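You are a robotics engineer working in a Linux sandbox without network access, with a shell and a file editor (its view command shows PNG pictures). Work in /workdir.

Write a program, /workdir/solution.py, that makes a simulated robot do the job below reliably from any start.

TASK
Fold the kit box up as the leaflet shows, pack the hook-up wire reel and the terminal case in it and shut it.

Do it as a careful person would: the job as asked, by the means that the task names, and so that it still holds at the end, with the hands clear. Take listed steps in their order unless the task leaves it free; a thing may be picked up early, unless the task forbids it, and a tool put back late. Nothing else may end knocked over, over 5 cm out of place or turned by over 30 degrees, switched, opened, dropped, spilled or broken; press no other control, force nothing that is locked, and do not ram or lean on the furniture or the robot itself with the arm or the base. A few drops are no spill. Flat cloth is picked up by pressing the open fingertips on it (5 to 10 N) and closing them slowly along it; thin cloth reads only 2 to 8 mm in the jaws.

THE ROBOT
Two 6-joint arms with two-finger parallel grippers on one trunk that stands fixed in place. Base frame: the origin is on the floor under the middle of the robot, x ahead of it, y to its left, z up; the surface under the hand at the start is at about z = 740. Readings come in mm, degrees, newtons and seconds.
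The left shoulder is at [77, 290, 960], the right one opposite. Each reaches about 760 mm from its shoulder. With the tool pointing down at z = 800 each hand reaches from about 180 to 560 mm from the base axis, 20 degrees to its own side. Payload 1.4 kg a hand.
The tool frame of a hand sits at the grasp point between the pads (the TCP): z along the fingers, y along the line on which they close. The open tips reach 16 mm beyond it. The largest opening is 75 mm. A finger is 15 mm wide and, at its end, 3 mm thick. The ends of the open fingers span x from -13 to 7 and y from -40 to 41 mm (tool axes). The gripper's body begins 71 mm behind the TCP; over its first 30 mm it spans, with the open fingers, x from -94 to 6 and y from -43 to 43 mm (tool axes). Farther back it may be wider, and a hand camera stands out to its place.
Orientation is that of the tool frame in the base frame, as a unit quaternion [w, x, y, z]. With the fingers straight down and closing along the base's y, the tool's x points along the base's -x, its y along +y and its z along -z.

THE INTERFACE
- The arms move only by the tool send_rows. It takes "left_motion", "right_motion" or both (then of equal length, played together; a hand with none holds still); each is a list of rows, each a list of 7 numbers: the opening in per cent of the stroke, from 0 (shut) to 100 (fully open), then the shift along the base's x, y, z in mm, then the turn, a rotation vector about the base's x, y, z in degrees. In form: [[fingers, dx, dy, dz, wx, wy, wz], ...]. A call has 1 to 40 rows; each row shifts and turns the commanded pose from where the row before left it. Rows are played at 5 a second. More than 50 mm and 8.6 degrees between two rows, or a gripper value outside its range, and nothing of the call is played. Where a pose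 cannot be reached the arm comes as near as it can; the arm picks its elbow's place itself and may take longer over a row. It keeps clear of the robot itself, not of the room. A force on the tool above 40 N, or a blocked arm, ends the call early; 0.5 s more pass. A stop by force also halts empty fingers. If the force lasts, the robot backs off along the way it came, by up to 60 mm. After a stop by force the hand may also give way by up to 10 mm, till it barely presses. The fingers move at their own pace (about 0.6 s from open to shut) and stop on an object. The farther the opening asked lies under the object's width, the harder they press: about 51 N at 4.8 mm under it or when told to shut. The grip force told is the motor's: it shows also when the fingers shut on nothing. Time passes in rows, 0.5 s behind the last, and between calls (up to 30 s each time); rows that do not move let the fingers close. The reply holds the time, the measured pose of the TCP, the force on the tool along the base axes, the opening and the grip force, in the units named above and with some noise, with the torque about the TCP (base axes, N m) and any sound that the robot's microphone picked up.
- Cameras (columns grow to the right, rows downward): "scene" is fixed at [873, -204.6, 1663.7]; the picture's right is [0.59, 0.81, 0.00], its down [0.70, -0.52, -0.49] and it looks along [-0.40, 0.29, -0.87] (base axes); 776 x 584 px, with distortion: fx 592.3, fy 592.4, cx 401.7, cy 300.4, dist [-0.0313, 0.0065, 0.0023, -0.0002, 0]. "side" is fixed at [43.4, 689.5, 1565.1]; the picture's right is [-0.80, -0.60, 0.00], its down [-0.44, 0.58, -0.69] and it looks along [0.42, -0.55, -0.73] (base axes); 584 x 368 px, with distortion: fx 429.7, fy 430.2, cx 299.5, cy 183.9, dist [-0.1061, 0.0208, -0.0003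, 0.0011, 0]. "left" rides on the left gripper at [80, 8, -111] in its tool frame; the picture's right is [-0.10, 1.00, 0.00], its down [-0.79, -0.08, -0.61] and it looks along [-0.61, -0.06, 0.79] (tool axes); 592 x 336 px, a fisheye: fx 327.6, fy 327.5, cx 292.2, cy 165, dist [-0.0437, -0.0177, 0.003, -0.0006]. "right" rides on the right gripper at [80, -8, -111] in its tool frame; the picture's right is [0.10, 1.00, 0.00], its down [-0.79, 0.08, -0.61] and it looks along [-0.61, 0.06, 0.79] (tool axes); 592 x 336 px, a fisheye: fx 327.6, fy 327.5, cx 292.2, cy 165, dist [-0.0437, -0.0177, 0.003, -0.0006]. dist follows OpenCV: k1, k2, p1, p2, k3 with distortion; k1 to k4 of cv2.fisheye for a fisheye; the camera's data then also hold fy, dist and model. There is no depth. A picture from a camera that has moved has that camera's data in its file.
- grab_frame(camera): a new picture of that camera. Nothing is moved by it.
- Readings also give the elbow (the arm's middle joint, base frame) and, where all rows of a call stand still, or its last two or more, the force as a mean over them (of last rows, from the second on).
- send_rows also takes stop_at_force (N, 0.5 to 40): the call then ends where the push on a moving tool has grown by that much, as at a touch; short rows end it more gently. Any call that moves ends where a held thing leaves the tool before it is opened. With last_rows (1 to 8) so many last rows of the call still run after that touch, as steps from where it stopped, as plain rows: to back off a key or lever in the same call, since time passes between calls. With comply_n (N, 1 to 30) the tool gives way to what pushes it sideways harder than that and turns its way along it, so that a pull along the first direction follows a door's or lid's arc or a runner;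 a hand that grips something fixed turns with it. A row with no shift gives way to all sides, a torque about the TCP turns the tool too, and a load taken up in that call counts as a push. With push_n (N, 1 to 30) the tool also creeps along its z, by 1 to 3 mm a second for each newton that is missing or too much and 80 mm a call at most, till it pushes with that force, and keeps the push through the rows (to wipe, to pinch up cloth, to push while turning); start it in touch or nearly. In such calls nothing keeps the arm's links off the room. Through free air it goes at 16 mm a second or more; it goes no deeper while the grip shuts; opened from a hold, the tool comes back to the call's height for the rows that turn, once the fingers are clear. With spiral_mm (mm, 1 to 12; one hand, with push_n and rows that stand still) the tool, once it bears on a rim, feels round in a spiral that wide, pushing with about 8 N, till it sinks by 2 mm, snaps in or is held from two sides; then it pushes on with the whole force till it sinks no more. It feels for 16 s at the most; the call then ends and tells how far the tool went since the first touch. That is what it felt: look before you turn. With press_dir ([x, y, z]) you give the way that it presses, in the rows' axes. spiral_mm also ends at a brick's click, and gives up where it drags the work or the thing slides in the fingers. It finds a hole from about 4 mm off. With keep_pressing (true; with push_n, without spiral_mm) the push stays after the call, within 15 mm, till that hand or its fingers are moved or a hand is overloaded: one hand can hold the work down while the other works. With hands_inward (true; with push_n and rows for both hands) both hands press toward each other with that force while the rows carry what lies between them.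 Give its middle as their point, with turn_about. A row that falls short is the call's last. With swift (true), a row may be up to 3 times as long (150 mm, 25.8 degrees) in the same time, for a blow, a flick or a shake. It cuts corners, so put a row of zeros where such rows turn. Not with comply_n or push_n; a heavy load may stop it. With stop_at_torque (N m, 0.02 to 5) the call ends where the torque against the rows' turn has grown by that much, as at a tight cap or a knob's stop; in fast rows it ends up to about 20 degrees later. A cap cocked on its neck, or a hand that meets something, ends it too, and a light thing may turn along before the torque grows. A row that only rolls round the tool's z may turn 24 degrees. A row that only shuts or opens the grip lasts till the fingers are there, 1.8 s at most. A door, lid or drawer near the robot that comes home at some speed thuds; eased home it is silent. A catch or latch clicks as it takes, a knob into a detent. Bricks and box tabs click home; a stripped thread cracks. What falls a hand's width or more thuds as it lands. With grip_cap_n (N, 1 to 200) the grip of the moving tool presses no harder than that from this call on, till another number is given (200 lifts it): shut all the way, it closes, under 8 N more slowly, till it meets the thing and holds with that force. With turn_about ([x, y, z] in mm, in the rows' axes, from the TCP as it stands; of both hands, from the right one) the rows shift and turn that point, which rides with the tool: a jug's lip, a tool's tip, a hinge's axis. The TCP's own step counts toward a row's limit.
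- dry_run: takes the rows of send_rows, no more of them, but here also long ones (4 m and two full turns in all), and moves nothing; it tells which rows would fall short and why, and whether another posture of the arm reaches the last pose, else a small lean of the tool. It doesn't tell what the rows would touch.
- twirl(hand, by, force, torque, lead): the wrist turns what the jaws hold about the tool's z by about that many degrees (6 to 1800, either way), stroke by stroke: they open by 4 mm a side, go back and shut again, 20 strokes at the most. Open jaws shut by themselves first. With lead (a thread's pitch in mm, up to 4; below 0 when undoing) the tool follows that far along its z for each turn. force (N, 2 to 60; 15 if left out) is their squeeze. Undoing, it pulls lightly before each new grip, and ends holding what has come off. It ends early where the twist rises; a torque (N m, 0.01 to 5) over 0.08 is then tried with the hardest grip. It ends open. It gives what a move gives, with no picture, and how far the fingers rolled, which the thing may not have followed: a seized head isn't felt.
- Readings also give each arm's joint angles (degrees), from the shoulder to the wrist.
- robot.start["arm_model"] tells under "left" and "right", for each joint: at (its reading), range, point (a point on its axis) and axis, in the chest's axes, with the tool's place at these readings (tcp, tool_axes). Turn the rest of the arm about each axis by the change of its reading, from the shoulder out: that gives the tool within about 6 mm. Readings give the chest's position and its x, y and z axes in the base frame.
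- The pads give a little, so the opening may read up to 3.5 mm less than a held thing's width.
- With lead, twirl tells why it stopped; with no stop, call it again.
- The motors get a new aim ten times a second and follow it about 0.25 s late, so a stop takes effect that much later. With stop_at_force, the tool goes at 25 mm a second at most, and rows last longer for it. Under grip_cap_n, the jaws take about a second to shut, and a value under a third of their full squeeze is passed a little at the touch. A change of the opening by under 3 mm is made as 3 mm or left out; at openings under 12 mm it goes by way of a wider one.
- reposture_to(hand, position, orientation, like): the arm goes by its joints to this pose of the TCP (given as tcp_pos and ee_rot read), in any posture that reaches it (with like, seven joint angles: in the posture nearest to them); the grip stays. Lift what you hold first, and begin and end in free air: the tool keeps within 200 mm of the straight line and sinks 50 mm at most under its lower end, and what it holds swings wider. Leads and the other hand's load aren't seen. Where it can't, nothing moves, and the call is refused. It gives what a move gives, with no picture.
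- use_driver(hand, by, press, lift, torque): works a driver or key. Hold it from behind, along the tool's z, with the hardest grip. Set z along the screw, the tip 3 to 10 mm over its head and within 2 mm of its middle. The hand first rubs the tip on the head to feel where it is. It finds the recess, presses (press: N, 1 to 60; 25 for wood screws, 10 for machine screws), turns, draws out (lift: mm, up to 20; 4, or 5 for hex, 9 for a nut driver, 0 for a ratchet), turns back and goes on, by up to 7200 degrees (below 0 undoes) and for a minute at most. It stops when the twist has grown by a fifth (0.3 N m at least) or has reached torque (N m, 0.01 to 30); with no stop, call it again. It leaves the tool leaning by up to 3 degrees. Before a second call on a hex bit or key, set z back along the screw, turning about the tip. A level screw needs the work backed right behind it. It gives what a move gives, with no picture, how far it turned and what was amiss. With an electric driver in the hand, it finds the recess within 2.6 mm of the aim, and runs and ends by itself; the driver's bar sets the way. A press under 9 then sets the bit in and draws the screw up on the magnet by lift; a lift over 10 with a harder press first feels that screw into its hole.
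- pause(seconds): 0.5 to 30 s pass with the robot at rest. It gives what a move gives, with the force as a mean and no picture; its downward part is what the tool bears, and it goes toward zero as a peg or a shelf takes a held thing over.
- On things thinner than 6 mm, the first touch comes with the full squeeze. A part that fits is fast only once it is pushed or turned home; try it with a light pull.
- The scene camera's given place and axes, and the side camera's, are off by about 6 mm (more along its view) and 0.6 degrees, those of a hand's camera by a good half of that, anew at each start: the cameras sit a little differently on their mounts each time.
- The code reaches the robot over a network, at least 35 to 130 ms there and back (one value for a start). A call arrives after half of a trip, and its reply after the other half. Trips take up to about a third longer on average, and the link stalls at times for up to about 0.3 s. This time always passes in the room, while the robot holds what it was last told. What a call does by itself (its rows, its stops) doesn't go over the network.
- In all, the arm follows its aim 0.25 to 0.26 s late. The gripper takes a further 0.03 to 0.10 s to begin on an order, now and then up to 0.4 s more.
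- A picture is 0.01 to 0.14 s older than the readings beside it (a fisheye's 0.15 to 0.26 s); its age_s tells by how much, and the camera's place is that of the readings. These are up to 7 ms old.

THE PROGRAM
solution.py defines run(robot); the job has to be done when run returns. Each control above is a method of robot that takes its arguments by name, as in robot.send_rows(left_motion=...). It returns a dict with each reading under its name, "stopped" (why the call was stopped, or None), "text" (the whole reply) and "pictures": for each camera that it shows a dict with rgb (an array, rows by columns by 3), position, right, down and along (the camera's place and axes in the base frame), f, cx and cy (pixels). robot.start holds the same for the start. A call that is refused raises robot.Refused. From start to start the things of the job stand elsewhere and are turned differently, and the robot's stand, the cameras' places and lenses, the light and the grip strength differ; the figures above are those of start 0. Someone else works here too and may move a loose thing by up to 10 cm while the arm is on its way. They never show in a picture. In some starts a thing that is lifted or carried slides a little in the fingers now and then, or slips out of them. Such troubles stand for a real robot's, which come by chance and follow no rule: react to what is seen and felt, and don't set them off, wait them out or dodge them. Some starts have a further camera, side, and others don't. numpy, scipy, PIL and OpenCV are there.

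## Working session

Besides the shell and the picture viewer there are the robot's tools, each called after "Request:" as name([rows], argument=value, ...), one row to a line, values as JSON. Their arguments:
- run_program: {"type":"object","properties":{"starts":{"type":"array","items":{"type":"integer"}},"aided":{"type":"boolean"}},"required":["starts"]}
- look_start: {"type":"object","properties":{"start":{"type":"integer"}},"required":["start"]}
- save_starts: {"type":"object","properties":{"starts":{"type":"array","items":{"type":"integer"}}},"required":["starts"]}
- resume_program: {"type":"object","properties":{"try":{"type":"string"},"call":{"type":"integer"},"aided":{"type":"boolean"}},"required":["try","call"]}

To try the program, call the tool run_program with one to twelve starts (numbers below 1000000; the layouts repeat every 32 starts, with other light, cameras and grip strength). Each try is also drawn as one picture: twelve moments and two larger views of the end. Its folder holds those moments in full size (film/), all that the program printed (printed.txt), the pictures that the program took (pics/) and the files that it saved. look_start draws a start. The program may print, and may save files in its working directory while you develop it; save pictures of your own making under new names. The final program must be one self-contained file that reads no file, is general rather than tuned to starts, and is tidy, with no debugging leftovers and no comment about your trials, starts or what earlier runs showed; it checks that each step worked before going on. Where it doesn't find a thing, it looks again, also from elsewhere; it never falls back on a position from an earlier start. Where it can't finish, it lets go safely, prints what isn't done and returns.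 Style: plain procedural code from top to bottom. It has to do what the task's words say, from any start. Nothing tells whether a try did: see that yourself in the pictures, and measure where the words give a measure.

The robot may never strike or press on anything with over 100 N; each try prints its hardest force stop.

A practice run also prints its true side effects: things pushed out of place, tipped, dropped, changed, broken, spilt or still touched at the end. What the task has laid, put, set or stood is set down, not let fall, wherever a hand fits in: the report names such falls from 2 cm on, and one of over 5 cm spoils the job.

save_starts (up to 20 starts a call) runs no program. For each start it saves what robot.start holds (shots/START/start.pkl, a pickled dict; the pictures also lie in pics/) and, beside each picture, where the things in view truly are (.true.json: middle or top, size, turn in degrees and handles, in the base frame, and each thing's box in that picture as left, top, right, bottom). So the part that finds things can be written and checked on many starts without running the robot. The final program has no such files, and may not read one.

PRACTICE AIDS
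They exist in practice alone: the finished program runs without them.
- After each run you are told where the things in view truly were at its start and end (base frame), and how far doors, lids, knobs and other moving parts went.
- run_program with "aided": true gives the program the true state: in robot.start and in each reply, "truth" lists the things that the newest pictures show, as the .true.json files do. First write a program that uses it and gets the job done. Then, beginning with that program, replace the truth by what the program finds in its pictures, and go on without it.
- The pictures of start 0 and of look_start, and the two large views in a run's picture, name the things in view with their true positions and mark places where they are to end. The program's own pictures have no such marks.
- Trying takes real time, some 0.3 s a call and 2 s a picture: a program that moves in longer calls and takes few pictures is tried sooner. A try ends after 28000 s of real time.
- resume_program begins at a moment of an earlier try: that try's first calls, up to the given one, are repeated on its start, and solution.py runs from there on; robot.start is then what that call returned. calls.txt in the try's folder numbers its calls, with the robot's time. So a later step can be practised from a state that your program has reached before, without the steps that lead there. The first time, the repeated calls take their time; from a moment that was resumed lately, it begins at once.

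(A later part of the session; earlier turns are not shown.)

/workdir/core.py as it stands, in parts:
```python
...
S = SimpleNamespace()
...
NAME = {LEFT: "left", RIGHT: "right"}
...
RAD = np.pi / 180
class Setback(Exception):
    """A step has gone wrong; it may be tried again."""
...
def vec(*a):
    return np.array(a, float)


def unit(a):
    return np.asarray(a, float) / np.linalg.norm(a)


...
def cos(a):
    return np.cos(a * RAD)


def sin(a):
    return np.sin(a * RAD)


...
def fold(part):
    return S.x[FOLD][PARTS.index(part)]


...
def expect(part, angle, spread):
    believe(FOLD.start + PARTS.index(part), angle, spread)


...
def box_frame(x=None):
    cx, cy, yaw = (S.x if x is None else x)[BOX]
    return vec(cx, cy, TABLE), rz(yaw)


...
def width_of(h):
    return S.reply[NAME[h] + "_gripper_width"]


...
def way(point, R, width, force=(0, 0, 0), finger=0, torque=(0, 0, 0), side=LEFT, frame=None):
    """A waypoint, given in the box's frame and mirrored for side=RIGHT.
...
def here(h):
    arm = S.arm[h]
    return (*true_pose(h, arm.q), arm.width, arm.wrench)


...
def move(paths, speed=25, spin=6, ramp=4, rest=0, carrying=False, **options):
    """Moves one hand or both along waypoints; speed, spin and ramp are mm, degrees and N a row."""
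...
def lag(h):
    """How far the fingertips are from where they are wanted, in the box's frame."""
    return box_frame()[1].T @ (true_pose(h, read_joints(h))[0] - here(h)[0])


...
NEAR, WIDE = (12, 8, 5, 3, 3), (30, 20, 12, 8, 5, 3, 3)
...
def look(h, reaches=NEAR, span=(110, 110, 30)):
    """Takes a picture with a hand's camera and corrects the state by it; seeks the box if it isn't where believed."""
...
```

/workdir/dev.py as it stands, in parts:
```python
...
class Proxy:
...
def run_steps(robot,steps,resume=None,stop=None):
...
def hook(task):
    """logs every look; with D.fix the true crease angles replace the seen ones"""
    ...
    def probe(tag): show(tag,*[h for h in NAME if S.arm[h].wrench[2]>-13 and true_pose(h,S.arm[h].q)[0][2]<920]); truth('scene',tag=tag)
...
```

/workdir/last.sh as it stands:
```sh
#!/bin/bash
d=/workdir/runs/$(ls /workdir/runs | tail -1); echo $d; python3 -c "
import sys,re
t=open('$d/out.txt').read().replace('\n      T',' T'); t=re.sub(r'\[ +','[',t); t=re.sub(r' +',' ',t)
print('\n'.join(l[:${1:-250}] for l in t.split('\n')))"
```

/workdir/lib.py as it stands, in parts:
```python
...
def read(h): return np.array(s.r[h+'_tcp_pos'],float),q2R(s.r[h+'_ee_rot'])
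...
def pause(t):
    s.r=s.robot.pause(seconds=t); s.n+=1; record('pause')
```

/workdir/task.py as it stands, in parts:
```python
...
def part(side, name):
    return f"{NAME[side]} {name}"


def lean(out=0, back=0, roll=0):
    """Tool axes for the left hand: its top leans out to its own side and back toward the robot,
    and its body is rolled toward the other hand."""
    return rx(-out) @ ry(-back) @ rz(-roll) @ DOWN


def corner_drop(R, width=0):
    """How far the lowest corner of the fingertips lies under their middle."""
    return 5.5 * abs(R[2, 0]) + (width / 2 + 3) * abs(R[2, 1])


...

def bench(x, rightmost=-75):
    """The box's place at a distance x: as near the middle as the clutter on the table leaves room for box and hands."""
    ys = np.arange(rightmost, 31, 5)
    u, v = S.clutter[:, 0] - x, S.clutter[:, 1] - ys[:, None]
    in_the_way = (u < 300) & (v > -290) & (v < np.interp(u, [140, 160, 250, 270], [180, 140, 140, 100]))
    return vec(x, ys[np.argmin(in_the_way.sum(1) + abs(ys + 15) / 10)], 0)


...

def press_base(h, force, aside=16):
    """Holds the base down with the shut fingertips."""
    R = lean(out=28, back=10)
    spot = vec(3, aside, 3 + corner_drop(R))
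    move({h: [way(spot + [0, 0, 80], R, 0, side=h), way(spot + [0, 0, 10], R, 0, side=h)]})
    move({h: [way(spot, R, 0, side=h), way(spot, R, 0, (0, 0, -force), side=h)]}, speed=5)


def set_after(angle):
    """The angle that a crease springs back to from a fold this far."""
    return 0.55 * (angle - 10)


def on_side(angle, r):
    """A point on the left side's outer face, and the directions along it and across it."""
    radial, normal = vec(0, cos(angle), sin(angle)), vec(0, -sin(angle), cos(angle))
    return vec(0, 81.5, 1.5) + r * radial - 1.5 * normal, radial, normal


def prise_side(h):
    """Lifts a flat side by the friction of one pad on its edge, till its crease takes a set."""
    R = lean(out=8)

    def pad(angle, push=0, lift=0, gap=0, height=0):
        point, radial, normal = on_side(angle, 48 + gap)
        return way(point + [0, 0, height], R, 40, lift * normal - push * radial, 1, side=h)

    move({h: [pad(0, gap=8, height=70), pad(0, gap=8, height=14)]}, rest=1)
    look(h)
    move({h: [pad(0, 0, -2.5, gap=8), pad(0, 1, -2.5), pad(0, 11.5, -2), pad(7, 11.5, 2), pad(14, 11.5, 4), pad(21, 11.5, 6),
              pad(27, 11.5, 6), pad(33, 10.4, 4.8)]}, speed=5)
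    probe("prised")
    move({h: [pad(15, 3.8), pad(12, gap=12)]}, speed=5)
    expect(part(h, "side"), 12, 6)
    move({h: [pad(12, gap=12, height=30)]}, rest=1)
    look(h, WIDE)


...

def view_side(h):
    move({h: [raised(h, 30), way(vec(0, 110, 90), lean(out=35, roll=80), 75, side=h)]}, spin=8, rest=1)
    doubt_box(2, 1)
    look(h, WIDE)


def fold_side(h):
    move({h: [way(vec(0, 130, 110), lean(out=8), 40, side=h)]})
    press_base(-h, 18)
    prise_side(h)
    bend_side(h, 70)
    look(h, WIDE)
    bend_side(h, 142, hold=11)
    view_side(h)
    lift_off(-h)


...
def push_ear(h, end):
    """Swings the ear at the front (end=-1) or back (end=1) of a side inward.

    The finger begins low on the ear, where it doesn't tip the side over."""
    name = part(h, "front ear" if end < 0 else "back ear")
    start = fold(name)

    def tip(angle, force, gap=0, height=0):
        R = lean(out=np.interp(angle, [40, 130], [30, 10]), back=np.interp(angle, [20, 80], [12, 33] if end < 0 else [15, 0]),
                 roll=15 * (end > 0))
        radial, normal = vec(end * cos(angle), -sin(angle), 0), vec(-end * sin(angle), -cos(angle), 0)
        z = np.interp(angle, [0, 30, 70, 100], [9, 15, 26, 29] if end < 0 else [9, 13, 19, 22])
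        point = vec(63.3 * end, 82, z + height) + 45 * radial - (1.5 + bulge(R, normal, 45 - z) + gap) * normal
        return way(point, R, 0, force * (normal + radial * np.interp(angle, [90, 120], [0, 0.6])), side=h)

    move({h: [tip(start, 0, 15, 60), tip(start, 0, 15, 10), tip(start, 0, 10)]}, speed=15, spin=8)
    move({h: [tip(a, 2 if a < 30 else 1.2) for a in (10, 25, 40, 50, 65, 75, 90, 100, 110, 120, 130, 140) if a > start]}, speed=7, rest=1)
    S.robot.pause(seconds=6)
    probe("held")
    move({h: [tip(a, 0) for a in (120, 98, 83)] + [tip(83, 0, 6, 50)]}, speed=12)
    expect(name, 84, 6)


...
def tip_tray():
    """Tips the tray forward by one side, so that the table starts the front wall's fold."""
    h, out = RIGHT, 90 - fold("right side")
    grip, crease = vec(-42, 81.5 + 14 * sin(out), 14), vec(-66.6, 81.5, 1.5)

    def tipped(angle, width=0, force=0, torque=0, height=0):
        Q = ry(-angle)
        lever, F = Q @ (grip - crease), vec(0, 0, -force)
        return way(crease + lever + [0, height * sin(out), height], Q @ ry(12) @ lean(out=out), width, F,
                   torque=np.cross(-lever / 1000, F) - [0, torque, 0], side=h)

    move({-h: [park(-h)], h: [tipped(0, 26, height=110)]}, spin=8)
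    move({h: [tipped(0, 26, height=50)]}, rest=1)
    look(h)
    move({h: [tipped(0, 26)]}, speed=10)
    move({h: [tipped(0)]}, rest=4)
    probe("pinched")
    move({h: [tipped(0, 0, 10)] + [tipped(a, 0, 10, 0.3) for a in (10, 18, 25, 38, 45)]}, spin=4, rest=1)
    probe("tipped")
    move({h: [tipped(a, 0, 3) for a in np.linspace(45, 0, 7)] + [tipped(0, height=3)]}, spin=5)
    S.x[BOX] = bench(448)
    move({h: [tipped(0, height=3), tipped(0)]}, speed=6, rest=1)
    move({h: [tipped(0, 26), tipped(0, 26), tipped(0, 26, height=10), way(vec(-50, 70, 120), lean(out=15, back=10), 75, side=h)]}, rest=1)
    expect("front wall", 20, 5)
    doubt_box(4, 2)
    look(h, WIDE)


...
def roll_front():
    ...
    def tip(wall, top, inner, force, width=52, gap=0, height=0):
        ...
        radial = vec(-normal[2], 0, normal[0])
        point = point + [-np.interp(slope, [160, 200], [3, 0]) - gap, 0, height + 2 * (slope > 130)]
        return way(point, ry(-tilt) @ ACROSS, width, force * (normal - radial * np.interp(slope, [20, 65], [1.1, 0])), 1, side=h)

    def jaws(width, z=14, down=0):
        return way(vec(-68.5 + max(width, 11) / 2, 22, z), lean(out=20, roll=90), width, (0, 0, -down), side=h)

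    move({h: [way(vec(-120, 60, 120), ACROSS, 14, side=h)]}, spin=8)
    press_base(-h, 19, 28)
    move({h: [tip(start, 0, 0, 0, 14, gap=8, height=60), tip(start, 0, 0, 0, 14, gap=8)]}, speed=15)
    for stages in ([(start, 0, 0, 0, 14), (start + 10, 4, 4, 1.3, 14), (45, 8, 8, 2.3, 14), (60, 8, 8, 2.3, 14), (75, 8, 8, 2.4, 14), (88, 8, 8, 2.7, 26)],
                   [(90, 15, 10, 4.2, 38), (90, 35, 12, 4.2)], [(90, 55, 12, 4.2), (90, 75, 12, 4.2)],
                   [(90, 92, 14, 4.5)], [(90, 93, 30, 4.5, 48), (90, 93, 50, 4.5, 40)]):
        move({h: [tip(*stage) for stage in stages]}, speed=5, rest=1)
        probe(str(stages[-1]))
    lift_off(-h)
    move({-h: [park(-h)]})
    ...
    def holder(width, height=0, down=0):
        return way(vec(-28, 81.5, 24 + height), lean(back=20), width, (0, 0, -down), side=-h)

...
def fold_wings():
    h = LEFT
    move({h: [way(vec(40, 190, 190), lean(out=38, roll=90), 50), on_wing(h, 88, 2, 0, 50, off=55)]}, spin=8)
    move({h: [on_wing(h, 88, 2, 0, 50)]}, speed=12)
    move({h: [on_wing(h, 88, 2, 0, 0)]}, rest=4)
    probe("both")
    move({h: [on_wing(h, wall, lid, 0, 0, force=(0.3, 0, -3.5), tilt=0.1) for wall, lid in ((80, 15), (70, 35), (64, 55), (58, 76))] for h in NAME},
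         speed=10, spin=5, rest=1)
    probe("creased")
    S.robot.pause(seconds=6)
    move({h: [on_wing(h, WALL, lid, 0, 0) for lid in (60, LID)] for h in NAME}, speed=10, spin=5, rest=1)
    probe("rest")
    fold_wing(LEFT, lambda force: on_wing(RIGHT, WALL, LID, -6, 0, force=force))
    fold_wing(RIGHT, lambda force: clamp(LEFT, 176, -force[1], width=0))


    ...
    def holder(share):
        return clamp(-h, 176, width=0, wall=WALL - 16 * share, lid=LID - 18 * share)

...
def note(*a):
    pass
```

```bash
cd /workdir && sed -n 76,84p old/task7.py; sed -n 50,100p old/exp7.py
```

```text
def press_base(h, force=18):
    """Holds the base down with the shut fingertips."""
    R = lean(out=28, back=10)
    spot = vec(3, 16, 3 + corner_drop(R))
    move({h: [way(spot + [0, 0, 80], R, 0, side=h), way(spot + [0, 0, 10], R, 0, side=h)]})
    move({h: [way(spot, R, 0, side=h), way(spot, R, 0, (0, 0, -force), side=h)]}, speed=5)


def lift_off(h):
def roll():
    h = LEFT
    start = fold("front wall")
    def tip(wall, top, inner, force, width=52, gap=0):
        slope = wall + top + inner
        tilt = np.interp(slope, [20, 60, 170, 240], [14, 22, 18, 3])
        point, normal = on_inner(wall, top, inner, 30)
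        if slope < 85:
            point = on_inner(wall, top, inner, 44.5)[0] + 14.5 * vec(sin(tilt - 17), 0, -cos(tilt - 17))
        radial = vec(-normal[2], 0, normal[0])
        back = np.interp(slope, [160, 200], [3, 0])
        return way(point - [back + gap, 0, -2 * (slope > 130)], ry(-tilt) @ ACROSS, width,
                   force * (normal - radial * np.interp(slope, [20, 65], [1.1, 0])), finger=1, side=h)
    p, *rest = tip(start, 0, 0, 0, 14, gap=8)
    task.move({h: [way(vec(-120, 60, 120), ACROSS, 14, side=h)]}, spin=8)
    press_base(-h, force=20)
    task.move({h: [(p + [0, 0, 60], *rest), (p, *rest)]}, speed=15)
    for stage in ([(start, 0, 0, 0, 14), (start+10, 4, 4, 1.3, 14), (45, 8, 8, 2.3, 14), (60, 8, 8, 2.3, 14), (75, 8, 8, 2.4, 14), (88, 8, 8, 2.7, 26)], [(90, 15, 10, 4.2, 38), (90, 35, 12, 4.2)], [(90, 55, 12, 4.2), (90, 75, 12, 4.2)],
                  [(90, 92, 14, 4.5)], [(90, 93, 30, 4.5, 48)], [(90, 93, 50, 4.5, 40)]):
        task.move({h: [tip(*a) for a in stage]}, speed=5, rest=1)
        task.probe(str(stage[-1]))
    lift_off(-h)
    task.move({-h: [park(-h)]})
def lock():
    h = LEFT
    def jaws(width, z=14, mid=None, down=0):
        return way(vec(-68.5 + width / 2 if mid is None else mid, 10, z), lean(roll=90), width, (0, 0, -down), side=h)
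    task.move({h: [jaws(38, 24, down=2), jaws(36, 14, down=2)]}, speed=4, spin=4, rest=1); task.probe("deep")
    task.move({h: [jaws(24, down=2), jaws(16, down=2), jaws(0, mid=-63)]}, speed=2, rest=4)
    task.probe("squeezed")
    task.move({h: [jaws(0, mid=-63)]}, rest=4, grip_cap_n=18)
    task.probe("capped")
    for d in (10,20,30):
        task.move({h: [jaws(0, mid=-63, down=d)]}, rest=3)
        task.probe(f"down{d}")
    task.move({h: [jaws(0, 10, mid=-63)]}, rest=2, grip_cap_n=200)
    task.move({h: [jaws(30, 10, mid=-63)]}, rest=2)
    task.move({h: [jaws(30, 110, mid=-63)]}, rest=1)
    task.probe("free")

def click():
    h = LEFT
    def tip(z, down=0):
        return way(vec(-61, 0, z), DOWN, 0, (0, 0, -down), side=h)
    task.move({h: [tip(110), tip(65)]}, spin=8)
    task.move({h: [tip(53)]}, speed=4)
    for d in (10,18,26,33):
        task.move({h: [tip(52, d)]}, rest=2); show('',h); truth('left')
    task.move({h: [tip(52), tip(110)]}, rest=1); truth('left')
```

```bash
cd /workdir && python3 - <<'E'
s=open('task.py').read()
s=s.replace('''def press_base(h, force, aside=16):
    """Holds the base down with the shut fingertips."""
    R = lean(out=28, back=10)
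    spot = vec(3, aside, 3 + corner_drop(R))''','''def press_base(h, force, spot=(3, 16)):
    """Holds the base down with the shut fingertips."""
    R = lean(out=28, back=10)
    spot = vec(*spot, 3 + corner_drop(R))''')
s=s.replace("press_base(-h, 19, 28)","press_base(-h, 19, (25, 26))")
open('task.py','w').write(s)
E
cat > solution.py <<'E'
import sys; sys.path.insert(0,'/workdir')
from dev import *
import task
hook(task)
def run(robot):
    run_steps(robot,task.STEPS,resume=('051_start18','tip_tray'))
E
```

```text
(no output)
```

Request:
resume_program(try="051_start18", call=207, aided=true)

```text
start 18: the program ran to its end; ended at 556 s after 75 calls; force stops 0; side effects: none; picture: runs/053_start18/film.png
truly, at the start (base frame, mm): kit box middle [414.0, -38.0, 741.0], turned -103.0 degrees; hook-up wire reel middle [304.0, -292.0, 749.0], turned -126.0 degrees; kit box inside top [416.0, -38.0, 743.0], turned -103.0 degrees; terminal case middle [326.0, 179.0, 749.0], turned -86.0 degrees; kit box right side middle [391.0, -141.0, 741.0], turned to -0.0 degrees (shut 90.0, open 0.0); kit box right front ear middle [301.0, -121.0, 741.0], turned to -0.0 degrees (shut 90.0, open 0.0); yellow plug middle [377.0, 584.0, 746.0], turned -90.0 degrees; kit box right back ear middle [479.0, -161.0, 741.0], turned to 0.0 degrees (shut 90.0, open 0.0); yellow plug middle [377.0, 632.0, 746.0], turned -90.0 degrees; yellow patch lead middle [270.0, 608.0, 742.0]; kit box front wall middle [325.0, -18.0, 741.0], turned to -0.0 degrees (shut 90.0, open 0.0); kit box wall top middle [299.0, -12.0, 741.0], turned to -0.0 degrees (shut 90.0, open 0.0); kit box inner wall middle [272.0, -6.0, 741.0], turned to 0.0 degrees (shut 90.0,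 open 0.0); kit box back wall middle [502.0, -58.0, 741.0], turned to -0.0 degrees (shut 90.0, open 0.0); black plug middle [307.0, 696.0, 746.0], turned -90.0 degrees; kit box right lid wing middle [568.0, -170.0, 741.0], turned to 0.0 degrees (shut 90.0, open 0.0)
truly, at the end (base frame, mm): kit box middle [368.0, -55.0, 742.0], turned -91.0 degrees; hook-up wire reel middle [289.0, -319.0, 749.0], turned -133.0 degrees; kit box inside top [370.0, -55.0, 743.0], turned -91.0 degrees; terminal case middle [326.0, 179.0, 749.0], turned -86.0 degrees; kit box left back ear middle [434.0, -2.0, 765.0], turned to 84.1 degrees (shut 90.0, open 0.0); kit box left lid wing middle [531.0, 38.0, 785.0], turned to 0.1 degrees (shut 90.0, open 0.0); kit box left side middle [369.0, 26.0, 766.0], turned to 91.3 degrees (shut 90.0, open 0.0); kit box lid middle [528.0, -57.0, 783.0], turned to 42.7 degrees (shut 90.0, open 0.0); kit box right side middle [367.0, -137.0, 766.0], turned to 89.2 degrees (shut 90.0, open 0.0); kit box back wall middle [459.0, -56.0, 742.0], turned to -1.0 degrees (shut 90.0, open 0.0); kit box right back ear middle [440.0, -112.0, 766.0], turned to 70.5 degrees (shut 90.0, open 0.0); kit box left front ear middle [305.0, -3.0, 765.0], turned to 89.6 degrees (shut 90.0, open 0.0); kit box lid flap middle [589.0, -57.0, 837.0], turned to 0.0 degrees (shut 90.0, open 0.0); kit box right front ear middle [304.0, -107.0, 766.0], turned to 89.6 degrees (shut 90.0, open 0.0); kit box wall top middle [304.0, -55.0, 789.0], turned to 90.8 degrees (shut 90.0, open 0.0); kit box right lid wing middle [529.0, -152.0, 785.0], turned to 1.1 degrees (shut 90.0, open 0.0)
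truly, parts that move: kit box right side turns from 90 (shut) to 0 (open) degrees: -0 at the start, -0 to 144.8 on the way, 89.2 at the end; kit box right front ear turns from 90 (shut) to 0 (open) degrees: -0 at the start, -24.2 to 138.6 on the way, 89.6 at the end; kit box right back ear turns from 90 (shut) to 0 (open) degrees: 0 at the start, -24.2 to 146.1 on the way, 70.5 at the end; kit box front wall turns from 90 (shut) to 0 (open) degrees: -0 at the start, -0 to 90.8 on the way, 89.4 at the end; kit box wall top turns from 90 (shut) to 0 (open) degrees: -0 at the start, -0 to 98.4 on the way, 90.8 at the end; kit box inner wall turns from 90 (shut) to 0 (open) degrees: 0 at the start, 0 to 109.8 on the way, 88.3 at the end; kit box back wall turns from 90 (shut) to 0 (open) degrees: -0 at the start, -1.1 to 9.2 on the way, -1 at the end; kit box right lid wing turns from 90 (shut) to 0 (open) degrees: 0 at the start, 0 to 3.9 on the way, 1.1 at the end
```

```bash
cd /workdir && ./last.sh 260
```

```text
/workdir/runs/053_start18
[212] (88, 8, 8, 2.7, 26) l: tip[-104. 22.5 75.3] lag[-27.1 0.5 -6. ] F[-11. 3.5 5.7] w25.2 T fw=68.2 iw=9.0 lbe=84.4 lfe=85.7 ls=83.2 rbe=71.3 rfe=87.0 rs=86.6 wt=10.0 box=(443.0, -74.0, 741.0, -1.0, 0)
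[214] (90, 35, 12, 4.2) l: tip[-83.6 23.4 64.3] lag[-14.3 1.4 -5.9] F[-6.2 2.2 6. ] w51.5 T fw=90.7 iw=9.8 lfe=92.0 rbe=67.8 rfe=92.7 rs=87.5 wt=18.1 box=(445.0, -75.0, 741.0, -3.0, 0)
[216] (90, 75, 12, 4.2) l: tip[-70.6 22.7 48.5] lag[-13.9 0.7 -0.5] F[-4.9 1.6 8.7] w51.8 T lfe=97.2 ls=88.6 rbe=67.1 rfe=94.3 rs=88.5 wt=83.8
[218] (90, 92, 14, 4.5) l: tip[-59.4 20.6 38.7] lag[-3.3 -1.4 -0.2] F[-1.2 2.1 6.3] w51.8 T iw=17.8 lfe=92.6 ls=90.5 rfe=92.5 rs=90.5 wt=98.4
[220] (90, 93, 50, 4.5, 40) l: tip[-62.3 19.7 26.6] lag[-2. -2.3 0. ] F[1.6 0.9 4.7] w40.7 T iw=53.0 lfe=90.9 rfe=90.6
[224] deep l: tip[-57.9 23.9 9.5] lag[-7.4 1.9 -4.5] F[-0.7 0.4 2.7] w34.6 T fw=88.5 lfe=89.5 rbe=69.5 rfe=89.5 wt=96.8 box=(438.0, -74.0, 741.0, -1.0, 0)
[227] squeezed l: tip[-64.7 23.2 9.3] lag[-1.7 1.2 -4.7] F[1. -1.1 -1.3] w8.6 T fw=90.0 iw=109.7 lbe=83.7 ls=89.3 rs=89.2 wt=70.5 box=(443.0, -75.0, 742.0, -2.0, 0)
[229] !! ['heard: click, click']
[229] down T iw=99.9 wt=80.5
[234] look l 89/158 off0.00 box [454.6 -76.1 -1.5] err [11.6 -1.1 0.5] ls=89~2/89.3 rs=88~1/89.2 lfe=90~3/89.6 rfe=90~3/89.6 lbe=83~0/83.7 rbe=84~0/69.7 fw=89~3/89.5 wt=77~3/80.4 iw=103~3/98.6
== checkpoint roll_front call 234 t=450.1 cpu=2
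[236] pressed T iw=88.5 wt=90.6 box=(443.0, -75.0, 741.0, -2.0, 0)
== checkpoint click_front call 238 t=456.9 cpu=2
[241] look l 118/267 off0.00 box [451.2 -73.7 -1.1] err [8.2 1.3 0.9] ls=86~1/89.4 rs=88~1/89.4 lfe=87~1/89.6 rfe=88~1/89.6 lbe=82~0/83.7 rbe=84~0/69.7 fw=90~1/89.4 wt=90~1/90.9 iw=90~1/88.3
[244] lifted l: tip[-31. 81.7 67.4] lag[-3. 0.2 -4.6] F[0.8 -1.1 0.1] w2.2 T bw=-0.8 box=(365.0, -53.0, 786.0, -1.0, 1)
[247] under l: tip[-30.9 82.1 67.6] lag[-2.9 0.6 -4.4] F[0.7 -0.8 -0.8] w2.2 r: tip[205.5 -91. 46. ] lag[-3.5 1.2 -1.7] F[-1. 0.3 0.6] w43.9 T box=(365.0, -52.0, 786.0, -1.0, 1)
[251] up l: tip[-29.1 78.4 21.7] lag[-1.1 -3.1 -2.3] F[1.4 -1. 14.4] w2.2 r: tip[17.3 -99.7 112.7] lag[-19. 3. -6.7] F[1.9 -1. 0.3] w43.9 T ls=91.3 rbe=70.5 rlw=1.1 box=(368.0, -55.0, 744.0, -1.0, 2)
[253] pinched l: tip[-29.1 78.4 21.6] lag[-1.1 -3.1 -2.4] F[0.5 -0.7 13.3] w2.2 r: tip[46.3 -101.4 120.9] lag[-17.4 0.6 -12. ] F[-1.5 0. 0.4] w0.0 T l=43.5 box=(368.0, -55.0, 744.0, -1.0, 1)
[256] look l 45/263 off0.09 box [382.5 -47.8 10.5] err [14.5 7.2 11.5] ls=87~1/91.3 rs=88~1/89.2 lfe=87~1/89.6 rfe=88~1/89.6 lbe=82~0/84.1 rbe=84~0/70.5 fw=90~1/89.4 wt=90~1/90.8 iw=90~1/88.3 bw=86~1/-1.0 l=-2~2/42.7 rlw=-0~0/1.1
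== checkpoint raise_back call 256 t=488.8 cpu=4
[259] both l: tip[64.7 102.1 127.1] lag[-3.6 0.1 -5.7] F[-0.1 -0.1 -0.4] w0.0 r: tip[20.2 -109.2 121.3] lag[-16.1 3.4 -11.6] F[-1.5 0.9 -0.4] w0.0 T l=42.7 box=(368.0, -55.0, 742.0, -1.0, 0)
[261] creased l: tip[19.6 117.8 71.8] lag[-14.4 15.8 -30.4] F[0.3 -0.5 0. ] w0.0 r: tip[19. -104.4 82.4] lag[-14.9 -2.4 -19.8] F[0.6 0.5 1.2] w0.0 T 
[264] rest l: tip[85.5 101.5 116.7] lag[-3.1 -0.5 -4.5] F[-2.2 -0.3 -0.6] w0.0 r: tip[85.7 -101.9 118.4] lag[-3. 0.1 -2.8] F[-2.4 -0.3 0.1] w0.0 T 
[266] twisted l: tip[70.3 61.6 111.4] lag[0.4 1. -7.8] F[-0.6 1.1 -0.6] w0.0 r: tip[78.8 -100.6 112.2] lag[-12.5 1.3 -9.3] F[-2.7 0.1 -0.4] w0.0 T 
[271] regrip l: tip[76.7 99.6 108.5] lag[-3.7 -0.3 -4.1] F[-1. -0.6 0.2] w36.0 r: tip[84.2 -100.8 112. ] lag[-7. 1. -9.5] F[-1.2 -0.4 0.2] w0.0 T 
[276] squeezed l: tip[83.8 48.6 106.3] lag[-2.6 0.3 -3.1] F[-0.4 0.8 -0.2] w0.0 r: tip[85.4 -98.5 112.2] lag[-5.9 3.4 -9.3] F[-0. 0.3 0.5] w0.0 T 
[278] twisted l: tip[83.6 48.3 106.3] lag[-2.8 -0.1 -3.1] F[-1.2 -0.4 0.2] w0.0 r: tip[68.2 -58.7 112.3] lag[-1.7 1.9 -7. ] F[-1.2 -0.7 0.5] w0.0 T 
FAILED Setback("the right hand can't reach [488. -165. 864.]") ['fold_wings:591', 'fold_wing:569', 'move:326', 'plan_rows:313', 'rows_to:292']
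```

View /workdir/runs/053_start18/film.png

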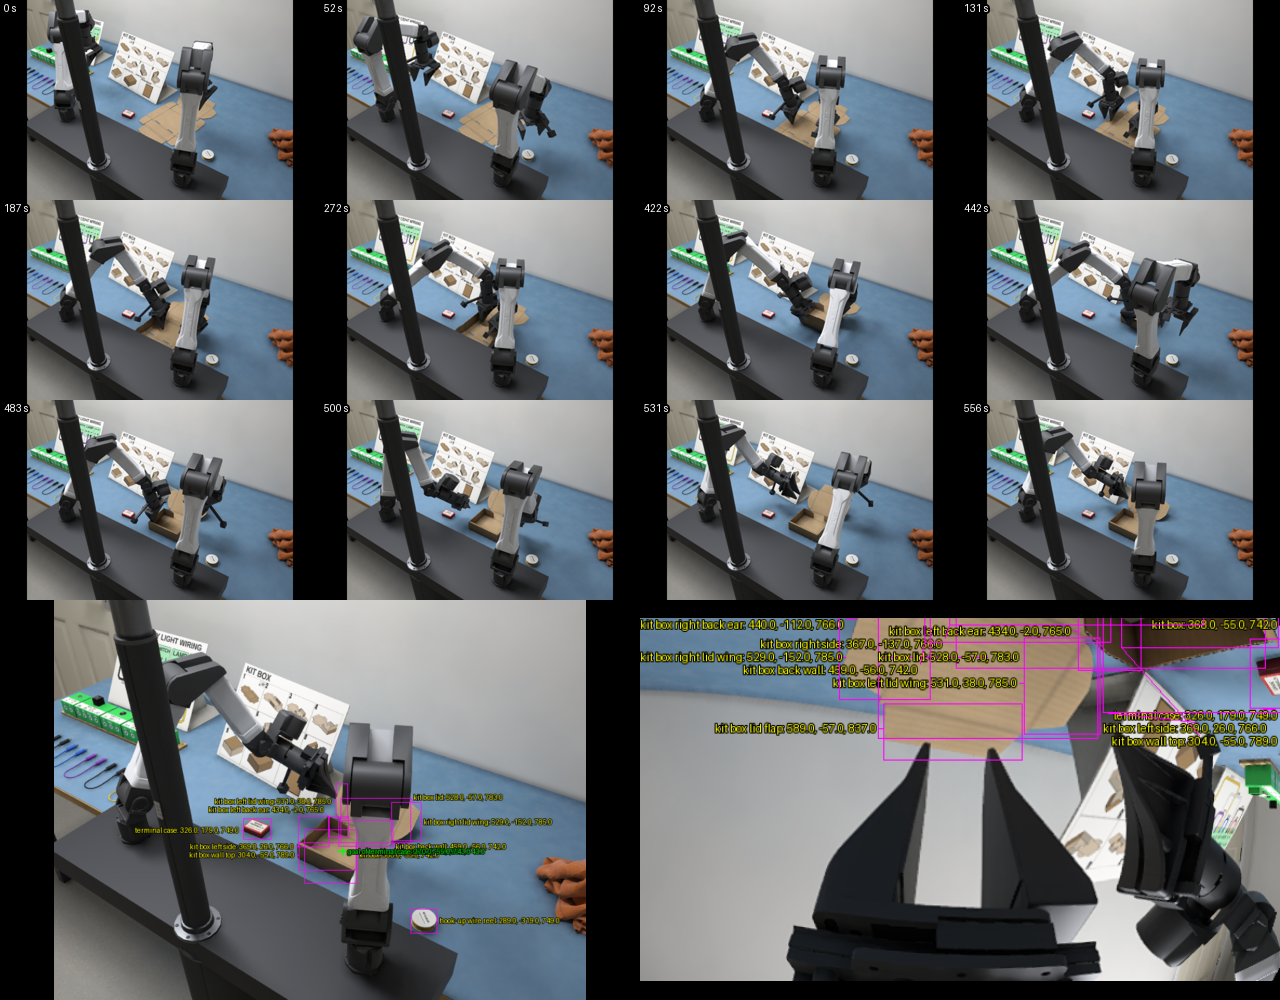

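```bash
cd /workdir && python3 - <<'E'
s=open('task.py').read()
s=s.replace("press_base(-h, 19, (25, 26))","press_base(-h, 19, (13, 24))")
a=s.index("    move({h: [pad(0, 0, -2.5, gap=8), pad(0, 1, -2.5)")
b=s.index("def view_side")
s=s[:a]+'''    move({h: [pad(0, 0, -6, gap=8)]}, speed=5, rest=1)
    move({h: [pad(0, 1, -3), pad(0, 11.5, -2.5)]}, speed=5, rest=1)
    reached = 10
    for stages in ([(7, 11.5, 2), (14, 11.5, 4)], [(21, 11.5, 6)], [(27, 11.5, 6)]):
        move({h: [pad(*stage) for stage in stages]}, speed=5, rest=1)
        note(f"prise {stages[-1]}", h)
        if h * lag(h)[1] < -15:
            break
        reached = stages[-1][0] + lag(h)[2] / (48 * RAD)
    probe("prised")
    move({h: [pad(18, 3.8), pad(15, gap=12)]}, speed=5)
    expect(part(h, "side"), max(0, set_after(reached)), 3)
    move({h: [pad(12, gap=12, height=30)]}, rest=1)
    look(h, WIDE)


def bend_side(h, goal, hold=0):
    """Bends a side that stands clear of the table over to an angle, suiting the push to how far the finger trails."""
    R, start = lean(out=25), fold(part(h, "side"))
    depth = min(16, (on_side(start, 48)[0][2] - 1.3) / cos(25))

    def pad(angle, force, push=0, gap=0):
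        point, radial, normal = on_side(angle, 48)
        point = point - depth * (vec(0, sin(25), cos(25)) if angle < 65 else radial)
        force *= np.interp(angle, [55, 70], [1 - depth / 48, 1])
        return way(point + [0, gap, 0], R, 35, force * normal - radial * np.interp(angle, [10, 30, 60], [push, push / 2, 0]), 1, side=h)

    down = -3 * (depth < 12)
    move({h: [pad(start, 0, gap=12), pad(start, down, gap=12), pad(start, down / 2, 4.5)]}, speed=8, rest=1)
    angle, force, yields = start, 162 / (48 - depth), max(0, start) / 0.55 + 10
    for end in [a for a in (100, 125) if a < goal] + [goal]:
        arc = np.linspace(angle, end, int((end - angle) / 10) + 2)[1:]
        move({h: [pad(a, force * min(1, (a - start) / (yields - start)), 4.5) for a in arc]}, speed=7, rest=1)
        trail = -lag(h) @ box_frame()[1].T @ unit(here(h)[3][:3])
        note(f"swing {end:.0f} force {force:.1f} trail {trail:.1f}", h)
        if abs(trail) > 15:
            raise Setback("the finger has lost the side")
        angle, force = end, max(0.3, force + 0.1 * trail)
    if hold:
        move({h: [pad(goal, hold)]}, ramp=2)
        S.robot.pause(seconds=7)
    probe("over")
    back = set_after(goal) * (1.16 if hold else 1)
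    move({h: [pad(a, 180 / (48 - depth) * (a - back) / (goal - back)) for a in np.linspace(goal, back, 5)[1:]] + [pad(back - 8, 0, gap=12)]}, speed=12)
    expect(part(h, "side"), back, 5)


'''+s[b:]
s=s.replace('''    bend_side(h, 142, hold=11)
''','''    bend_side(h, 142, hold=11)
    for ear in ("front ear", "back ear"):
        expect(part(h, ear), -8, 3)
''')
s=s.replace("    bend_side(h, 70)\n","    bend_side(h, 60)\n")
s=s.replace("for a in (10, 25, 40, 50, 65, 75, 90, 100, 110, 120, 130, 140) if a > start]","for a in (10, 25, 40, 50, 65, 75, 90, 100, 110, 120, 130, 140, 147 - 3 * end) if a > start]")
s=s.replace('''for a in (120, 98, 83)] + [tip(83, 0, 6, 50)]}, speed=12)
    expect(name, 84, 6)''','''for a in (125, 103, 86)] + [tip(86, 0, 6, 50)]}, speed=12)
    expect(name, 88, 5)''')
s=s.replace('''def bench(x''','''def check_pinch(h):
    if not 1 < width_of(h) < 5:
        raise Setback(f"the {NAME[h]} hand has no hold of the card")


def bench(x''')
s=s.replace('''    probe("pinched")
    move({-h: [holder(0), holder(26)''','''    probe("pinched")
    check_pinch(h)
    move({-h: [holder(0), holder(26)''')
s=s.replace('''    probe("both")
''','''    probe("both")
    check_pinch(h)
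''')
open('task.py','w').write(s)
E
cat > solution.py <<'E'
import sys; sys.path.insert(0,'/workdir')
from dev import *
import task
hook(task)
def run(robot):
    run_steps(robot,task.STEPS)
E
python3 -c "import task"
```

```text
(no output)
```

Request:
run_program(starts=[0,1], aided=true)

```text
start 0: the program ran to its end; ended at 669 s after 354 calls; force stops 0; side effects: none; picture: runs/054_start0/film.png
truly, at the start (base frame, mm): kit box middle [400.0, -46.0, 741.0], turned -103.0 degrees; hook-up wire reel middle [387.0, -248.0, 749.0], turned -128.0 degrees; kit box inside top [401.0, -46.0, 743.0], turned -103.0 degrees; terminal case middle [378.0, 189.0, 749.0], turned -97.0 degrees; kit box right front ear middle [287.0, -129.0, 741.0], turned to -0.0 degrees (shut 90.0, open 0.0); kit box left front ear middle [333.0, 77.0, 741.0], turned to -0.0 degrees (shut 90.0, open 0.0); kit box right side middle [377.0, -149.0, 741.0], turned to -0.0 degrees (shut 90.0, open 0.0); kit box front wall middle [311.0, -26.0, 741.0], turned to -0.0 degrees (shut 90.0, open 0.0); kit box wall top middle [284.0, -20.0, 741.0], turned to -0.0 degrees (shut 90.0, open 0.0); kit box inner wall middle [258.0, -14.0, 741.0], turned to 0.0 degrees (shut 90.0, open 0.0); kit box left side middle [423.0, 57.0, 741.0], turned to -0.0 degrees (shut 90.0, open 0.0); kit box right back ear middle [465.0, -169.0, 741.0], turned to 0.0 degrees (shut 90.0, open 0.0); kit box back wall middle [488.0, -66.0, 741.0], turned to -0.0 degrees (shut 90.0, open 0.0); kit box left back ear middle [511.0, 37.0, 741.0], turned to 0.0 degrees (shut 90.0, open 0.0); kit box right lid wing middle [554.0, -178.0, 741.0], turned to 0.0 degrees (shut 90.0, open 0.0);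 kit box lid middle [572.0, -84.0, 741.0], turned to -0.0 degrees (shut 90.0, open 0.0)
truly, at the end (base frame, mm): kit box middle [397.0, 34.0, 741.0], turned -66.0 degrees; hook-up wire reel middle [404.0, 2.0, 752.0], turned -77.0 degrees; kit box inside top [399.0, 35.0, 743.0], turned -66.0 degrees; terminal case middle [379.0, 57.0, 752.0], turned -65.0 degrees; kit box right side middle [431.0, -41.0, 766.0], turned to 89.4 degrees (shut 90.0, open 0.0); kit box right back ear middle [479.0, 11.0, 766.0], turned to 86.5 degrees (shut 90.0, open 0.0); kit box right front ear middle [361.0, -40.0, 766.0], turned to 89.6 degrees (shut 90.0, open 0.0); kit box right lid wing middle [516.0, -1.0, 839.0], turned to 77.2 degrees (shut 90.0, open 0.0); kit box wall top middle [339.0, 8.0, 789.0], turned to 92.3 degrees (shut 90.0, open 0.0); kit box inner wall middle [343.0, 9.0, 766.0], turned to 86.8 degrees (shut 90.0, open 0.0); kit box back wall middle [475.0, 69.0, 757.0], turned to 40.1 degrees (shut 90.0, open 0.0); kit box front wall middle [336.0, 7.0, 766.0], turned to 89.4 degrees (shut 90.0, open 0.0); kit box lid middle [498.0, 80.0, 834.0], turned to 42.9 degrees (shut 90.0, open 0.0); kit box left back ear middle [434.0, 110.0, 765.0], turned to 87.4 degrees (shut 90.0, open 0.0); kit box left front ear middle [318.0, 55.0, 765.0], turned to 89.6 degrees (shut 90.0, open 0.0); kit box left side middle [364.0, 108.0, 766.0], turned to 91.1 degrees (shut 90.0, open 0.0)
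truly, parts that move: kit box right front ear turns from 90 (shut) to 0 (open) degrees: -0 at the start, -20.6 to 150.8 on the way, 89.6 at the end; kit box left front ear turns from 90 (shut) to 0 (open) degrees: -0 at the start, -16.4 to 150.7 on the way, 89.6 at the end; kit box right side turns from 90 (shut) to 0 (open) degrees: -0 at the start, -0 to 143.6 on the way, 89.4 at the end; kit box front wall turns from 90 (shut) to 0 (open) degrees: -0 at the start, -0 to 91.2 on the way, 89.4 at the end; kit box wall top turns from 90 (shut) to 0 (open) degrees: -0 at the start, -0 to 96.5 on the way, 92.3 at the end; kit box inner wall turns from 90 (shut) to 0 (open) degrees: 0 at the start, 0 to 107 on the way, 86.8 at the end; kit box left side turns from 90 (shut) to 0 (open) degrees: -0 at the start, -0 to 142.1 on the way, 91.1 at the end; kit box right back ear turns from 90 (shut) to 0 (open) degrees: 0 at the start, -20.5 to 147.8 on the way, 86.5 at the end

start 1: the program ran to its end; ended at 512 s after 276 calls; force stops 0; side effects: none; picture: runs/054_start1/film.png
truly, at the start (base frame, mm): kit box middle [411.0, -123.0, 741.0], turned -124.0 degrees; hook-up wire reel middle [291.0, -289.0, 749.0], turned -92.0 degrees; kit box inside top [413.0, -124.0, 743.0], turned -124.0 degrees; terminal case middle [315.0, 158.0, 749.0], turned -100.0 degrees; kit box inner wall middle [290.0, -43.0, 741.0], turned to 0.0 degrees (shut 90.0, open 0.0); kit box wall top middle [313.0, -57.0, 741.0], turned to -0.0 degrees (shut 90.0, open 0.0); kit box left front ear middle [392.0, 16.0, 741.0], turned to -0.0 degrees (shut 90.0, open 0.0); kit box front wall middle [335.0, -73.0, 741.0], turned to -0.0 degrees (shut 90.0, open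 0.0); kit box right side middle [353.0, -211.0, 741.0], turned to -0.0 degrees (shut 90.0, open 0.0); kit box right front ear middle [276.0, -160.0, 741.0], turned to -0.0 degrees (shut 90.0, open 0.0); kit box right back ear middle [428.0, -260.0, 741.0], turned to 0.0 degrees (shut 90.0, open 0.0); kit box left side middle [469.0, -35.0, 741.0], turned to -0.0 degrees (shut 90.0, open 0.0); kit box back wall middle [487.0, -173.0, 741.0], turned to -0.0 degrees (shut 90.0, open 0.0); kit box right lid wing middle [508.0, -301.0, 741.0], turned to 0.0 degrees (shut 90.0, open 0.0); kit box left back ear middle [545.0, -85.0, 741.0], turned to 0.0 degrees (shut 90.0, open 0.0); kit box lid middle [558.0, -220.0, 741.0], turned to -0.0 degrees (shut 90.0, open 0.0)
truly, at the end (base frame, mm): kit box middle [417.0, -71.0, 742.0], turned -91.0 degrees; hook-up wire reel middle [291.0, -352.0, 749.0], turned -108.0 degrees; kit box inside top [419.0, -71.0, 743.0], turned -91.0 degrees; terminal case middle [292.0, 213.0, 749.0], turned -72.0 degrees; kit box left front ear middle [355.0, -17.0, 766.0], turned to 89.6 degrees (shut 90.0, open 0.0); kit box left side middle [419.0, 11.0, 766.0], turned to 89.8 degrees (shut 90.0, open 0.0); kit box right side middle [416.0, -152.0, 766.0], turned to 89.8 degrees (shut 90.0, open 0.0); kit box wall top middle [354.0, -69.0, 789.0], turned to 93.7 degrees (shut 90.0, open 0.0); kit box front wall middle [351.0, -69.0, 766.0], turned to 89.4 degrees (shut 90.0, open 0.0); kit box inner wall middle [358.0, -70.0, 765.0], turned to 85.4 degrees (shut 90.0, open 0.0); kit box right front ear middle [353.0, -122.0, 766.0], turned to 89.6 degrees (shut 90.0, open 0.0); kit box right back ear middle [481.0, -127.0, 766.0], turned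 to 86.4 degrees (shut 90.0, open 0.0); kit box left back ear middle [485.0, -17.0, 766.0], turned to 82.8 degrees (shut 90.0, open 0.0); kit box back wall middle [508.0, -73.0, 742.0], turned to -0.0 degrees (shut 90.0, open 0.0); kit box right lid wing middle [595.0, -169.0, 742.0], turned to 0.1 degrees (shut 90.0, open 0.0); kit box lid middle [594.0, -74.0, 742.0], turned to 0.0 degrees (shut 90.0, open 0.0)
truly, parts that move: kit box inner wall turns from 90 (shut) to 0 (open) degrees: 0 at the start, 0 to 107.1 on the way, 85.4 at the end; kit box wall top turns from 90 (shut) to 0 (open) degrees: -0 at the start, -0 to 97.7 on the way, 93.7 at the end; kit box left front ear turns from 90 (shut) to 0 (open) degrees: -0 at the start, -18.2 to 144.6 on the way, 89.6 at the end; kit box front wall turns from 90 (shut) to 0 (open) degrees: -0 at the start, -0 to 91 on the way, 89.4 at the end; kit box right side turns from 90 (shut) to 0 (open) degrees: -0 at the start, -0 to 143.5 on the way, 89.8 at the end; kit box right front ear turns from 90 (shut) to 0 (open) degrees: -0 at the start, -20.4 to 152.5 on the way, 89.6 at the end; kit box right back ear turns from 90 (shut) to 0 (open) degrees: 0 at the start, -20.4 to 148.8 on the way, 86.4 at the end; kit box left side turns from 90 (shut) to 0 (open) degrees: -0 at the start, -0 to 142.7 on the way, 89.8 at the end
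```

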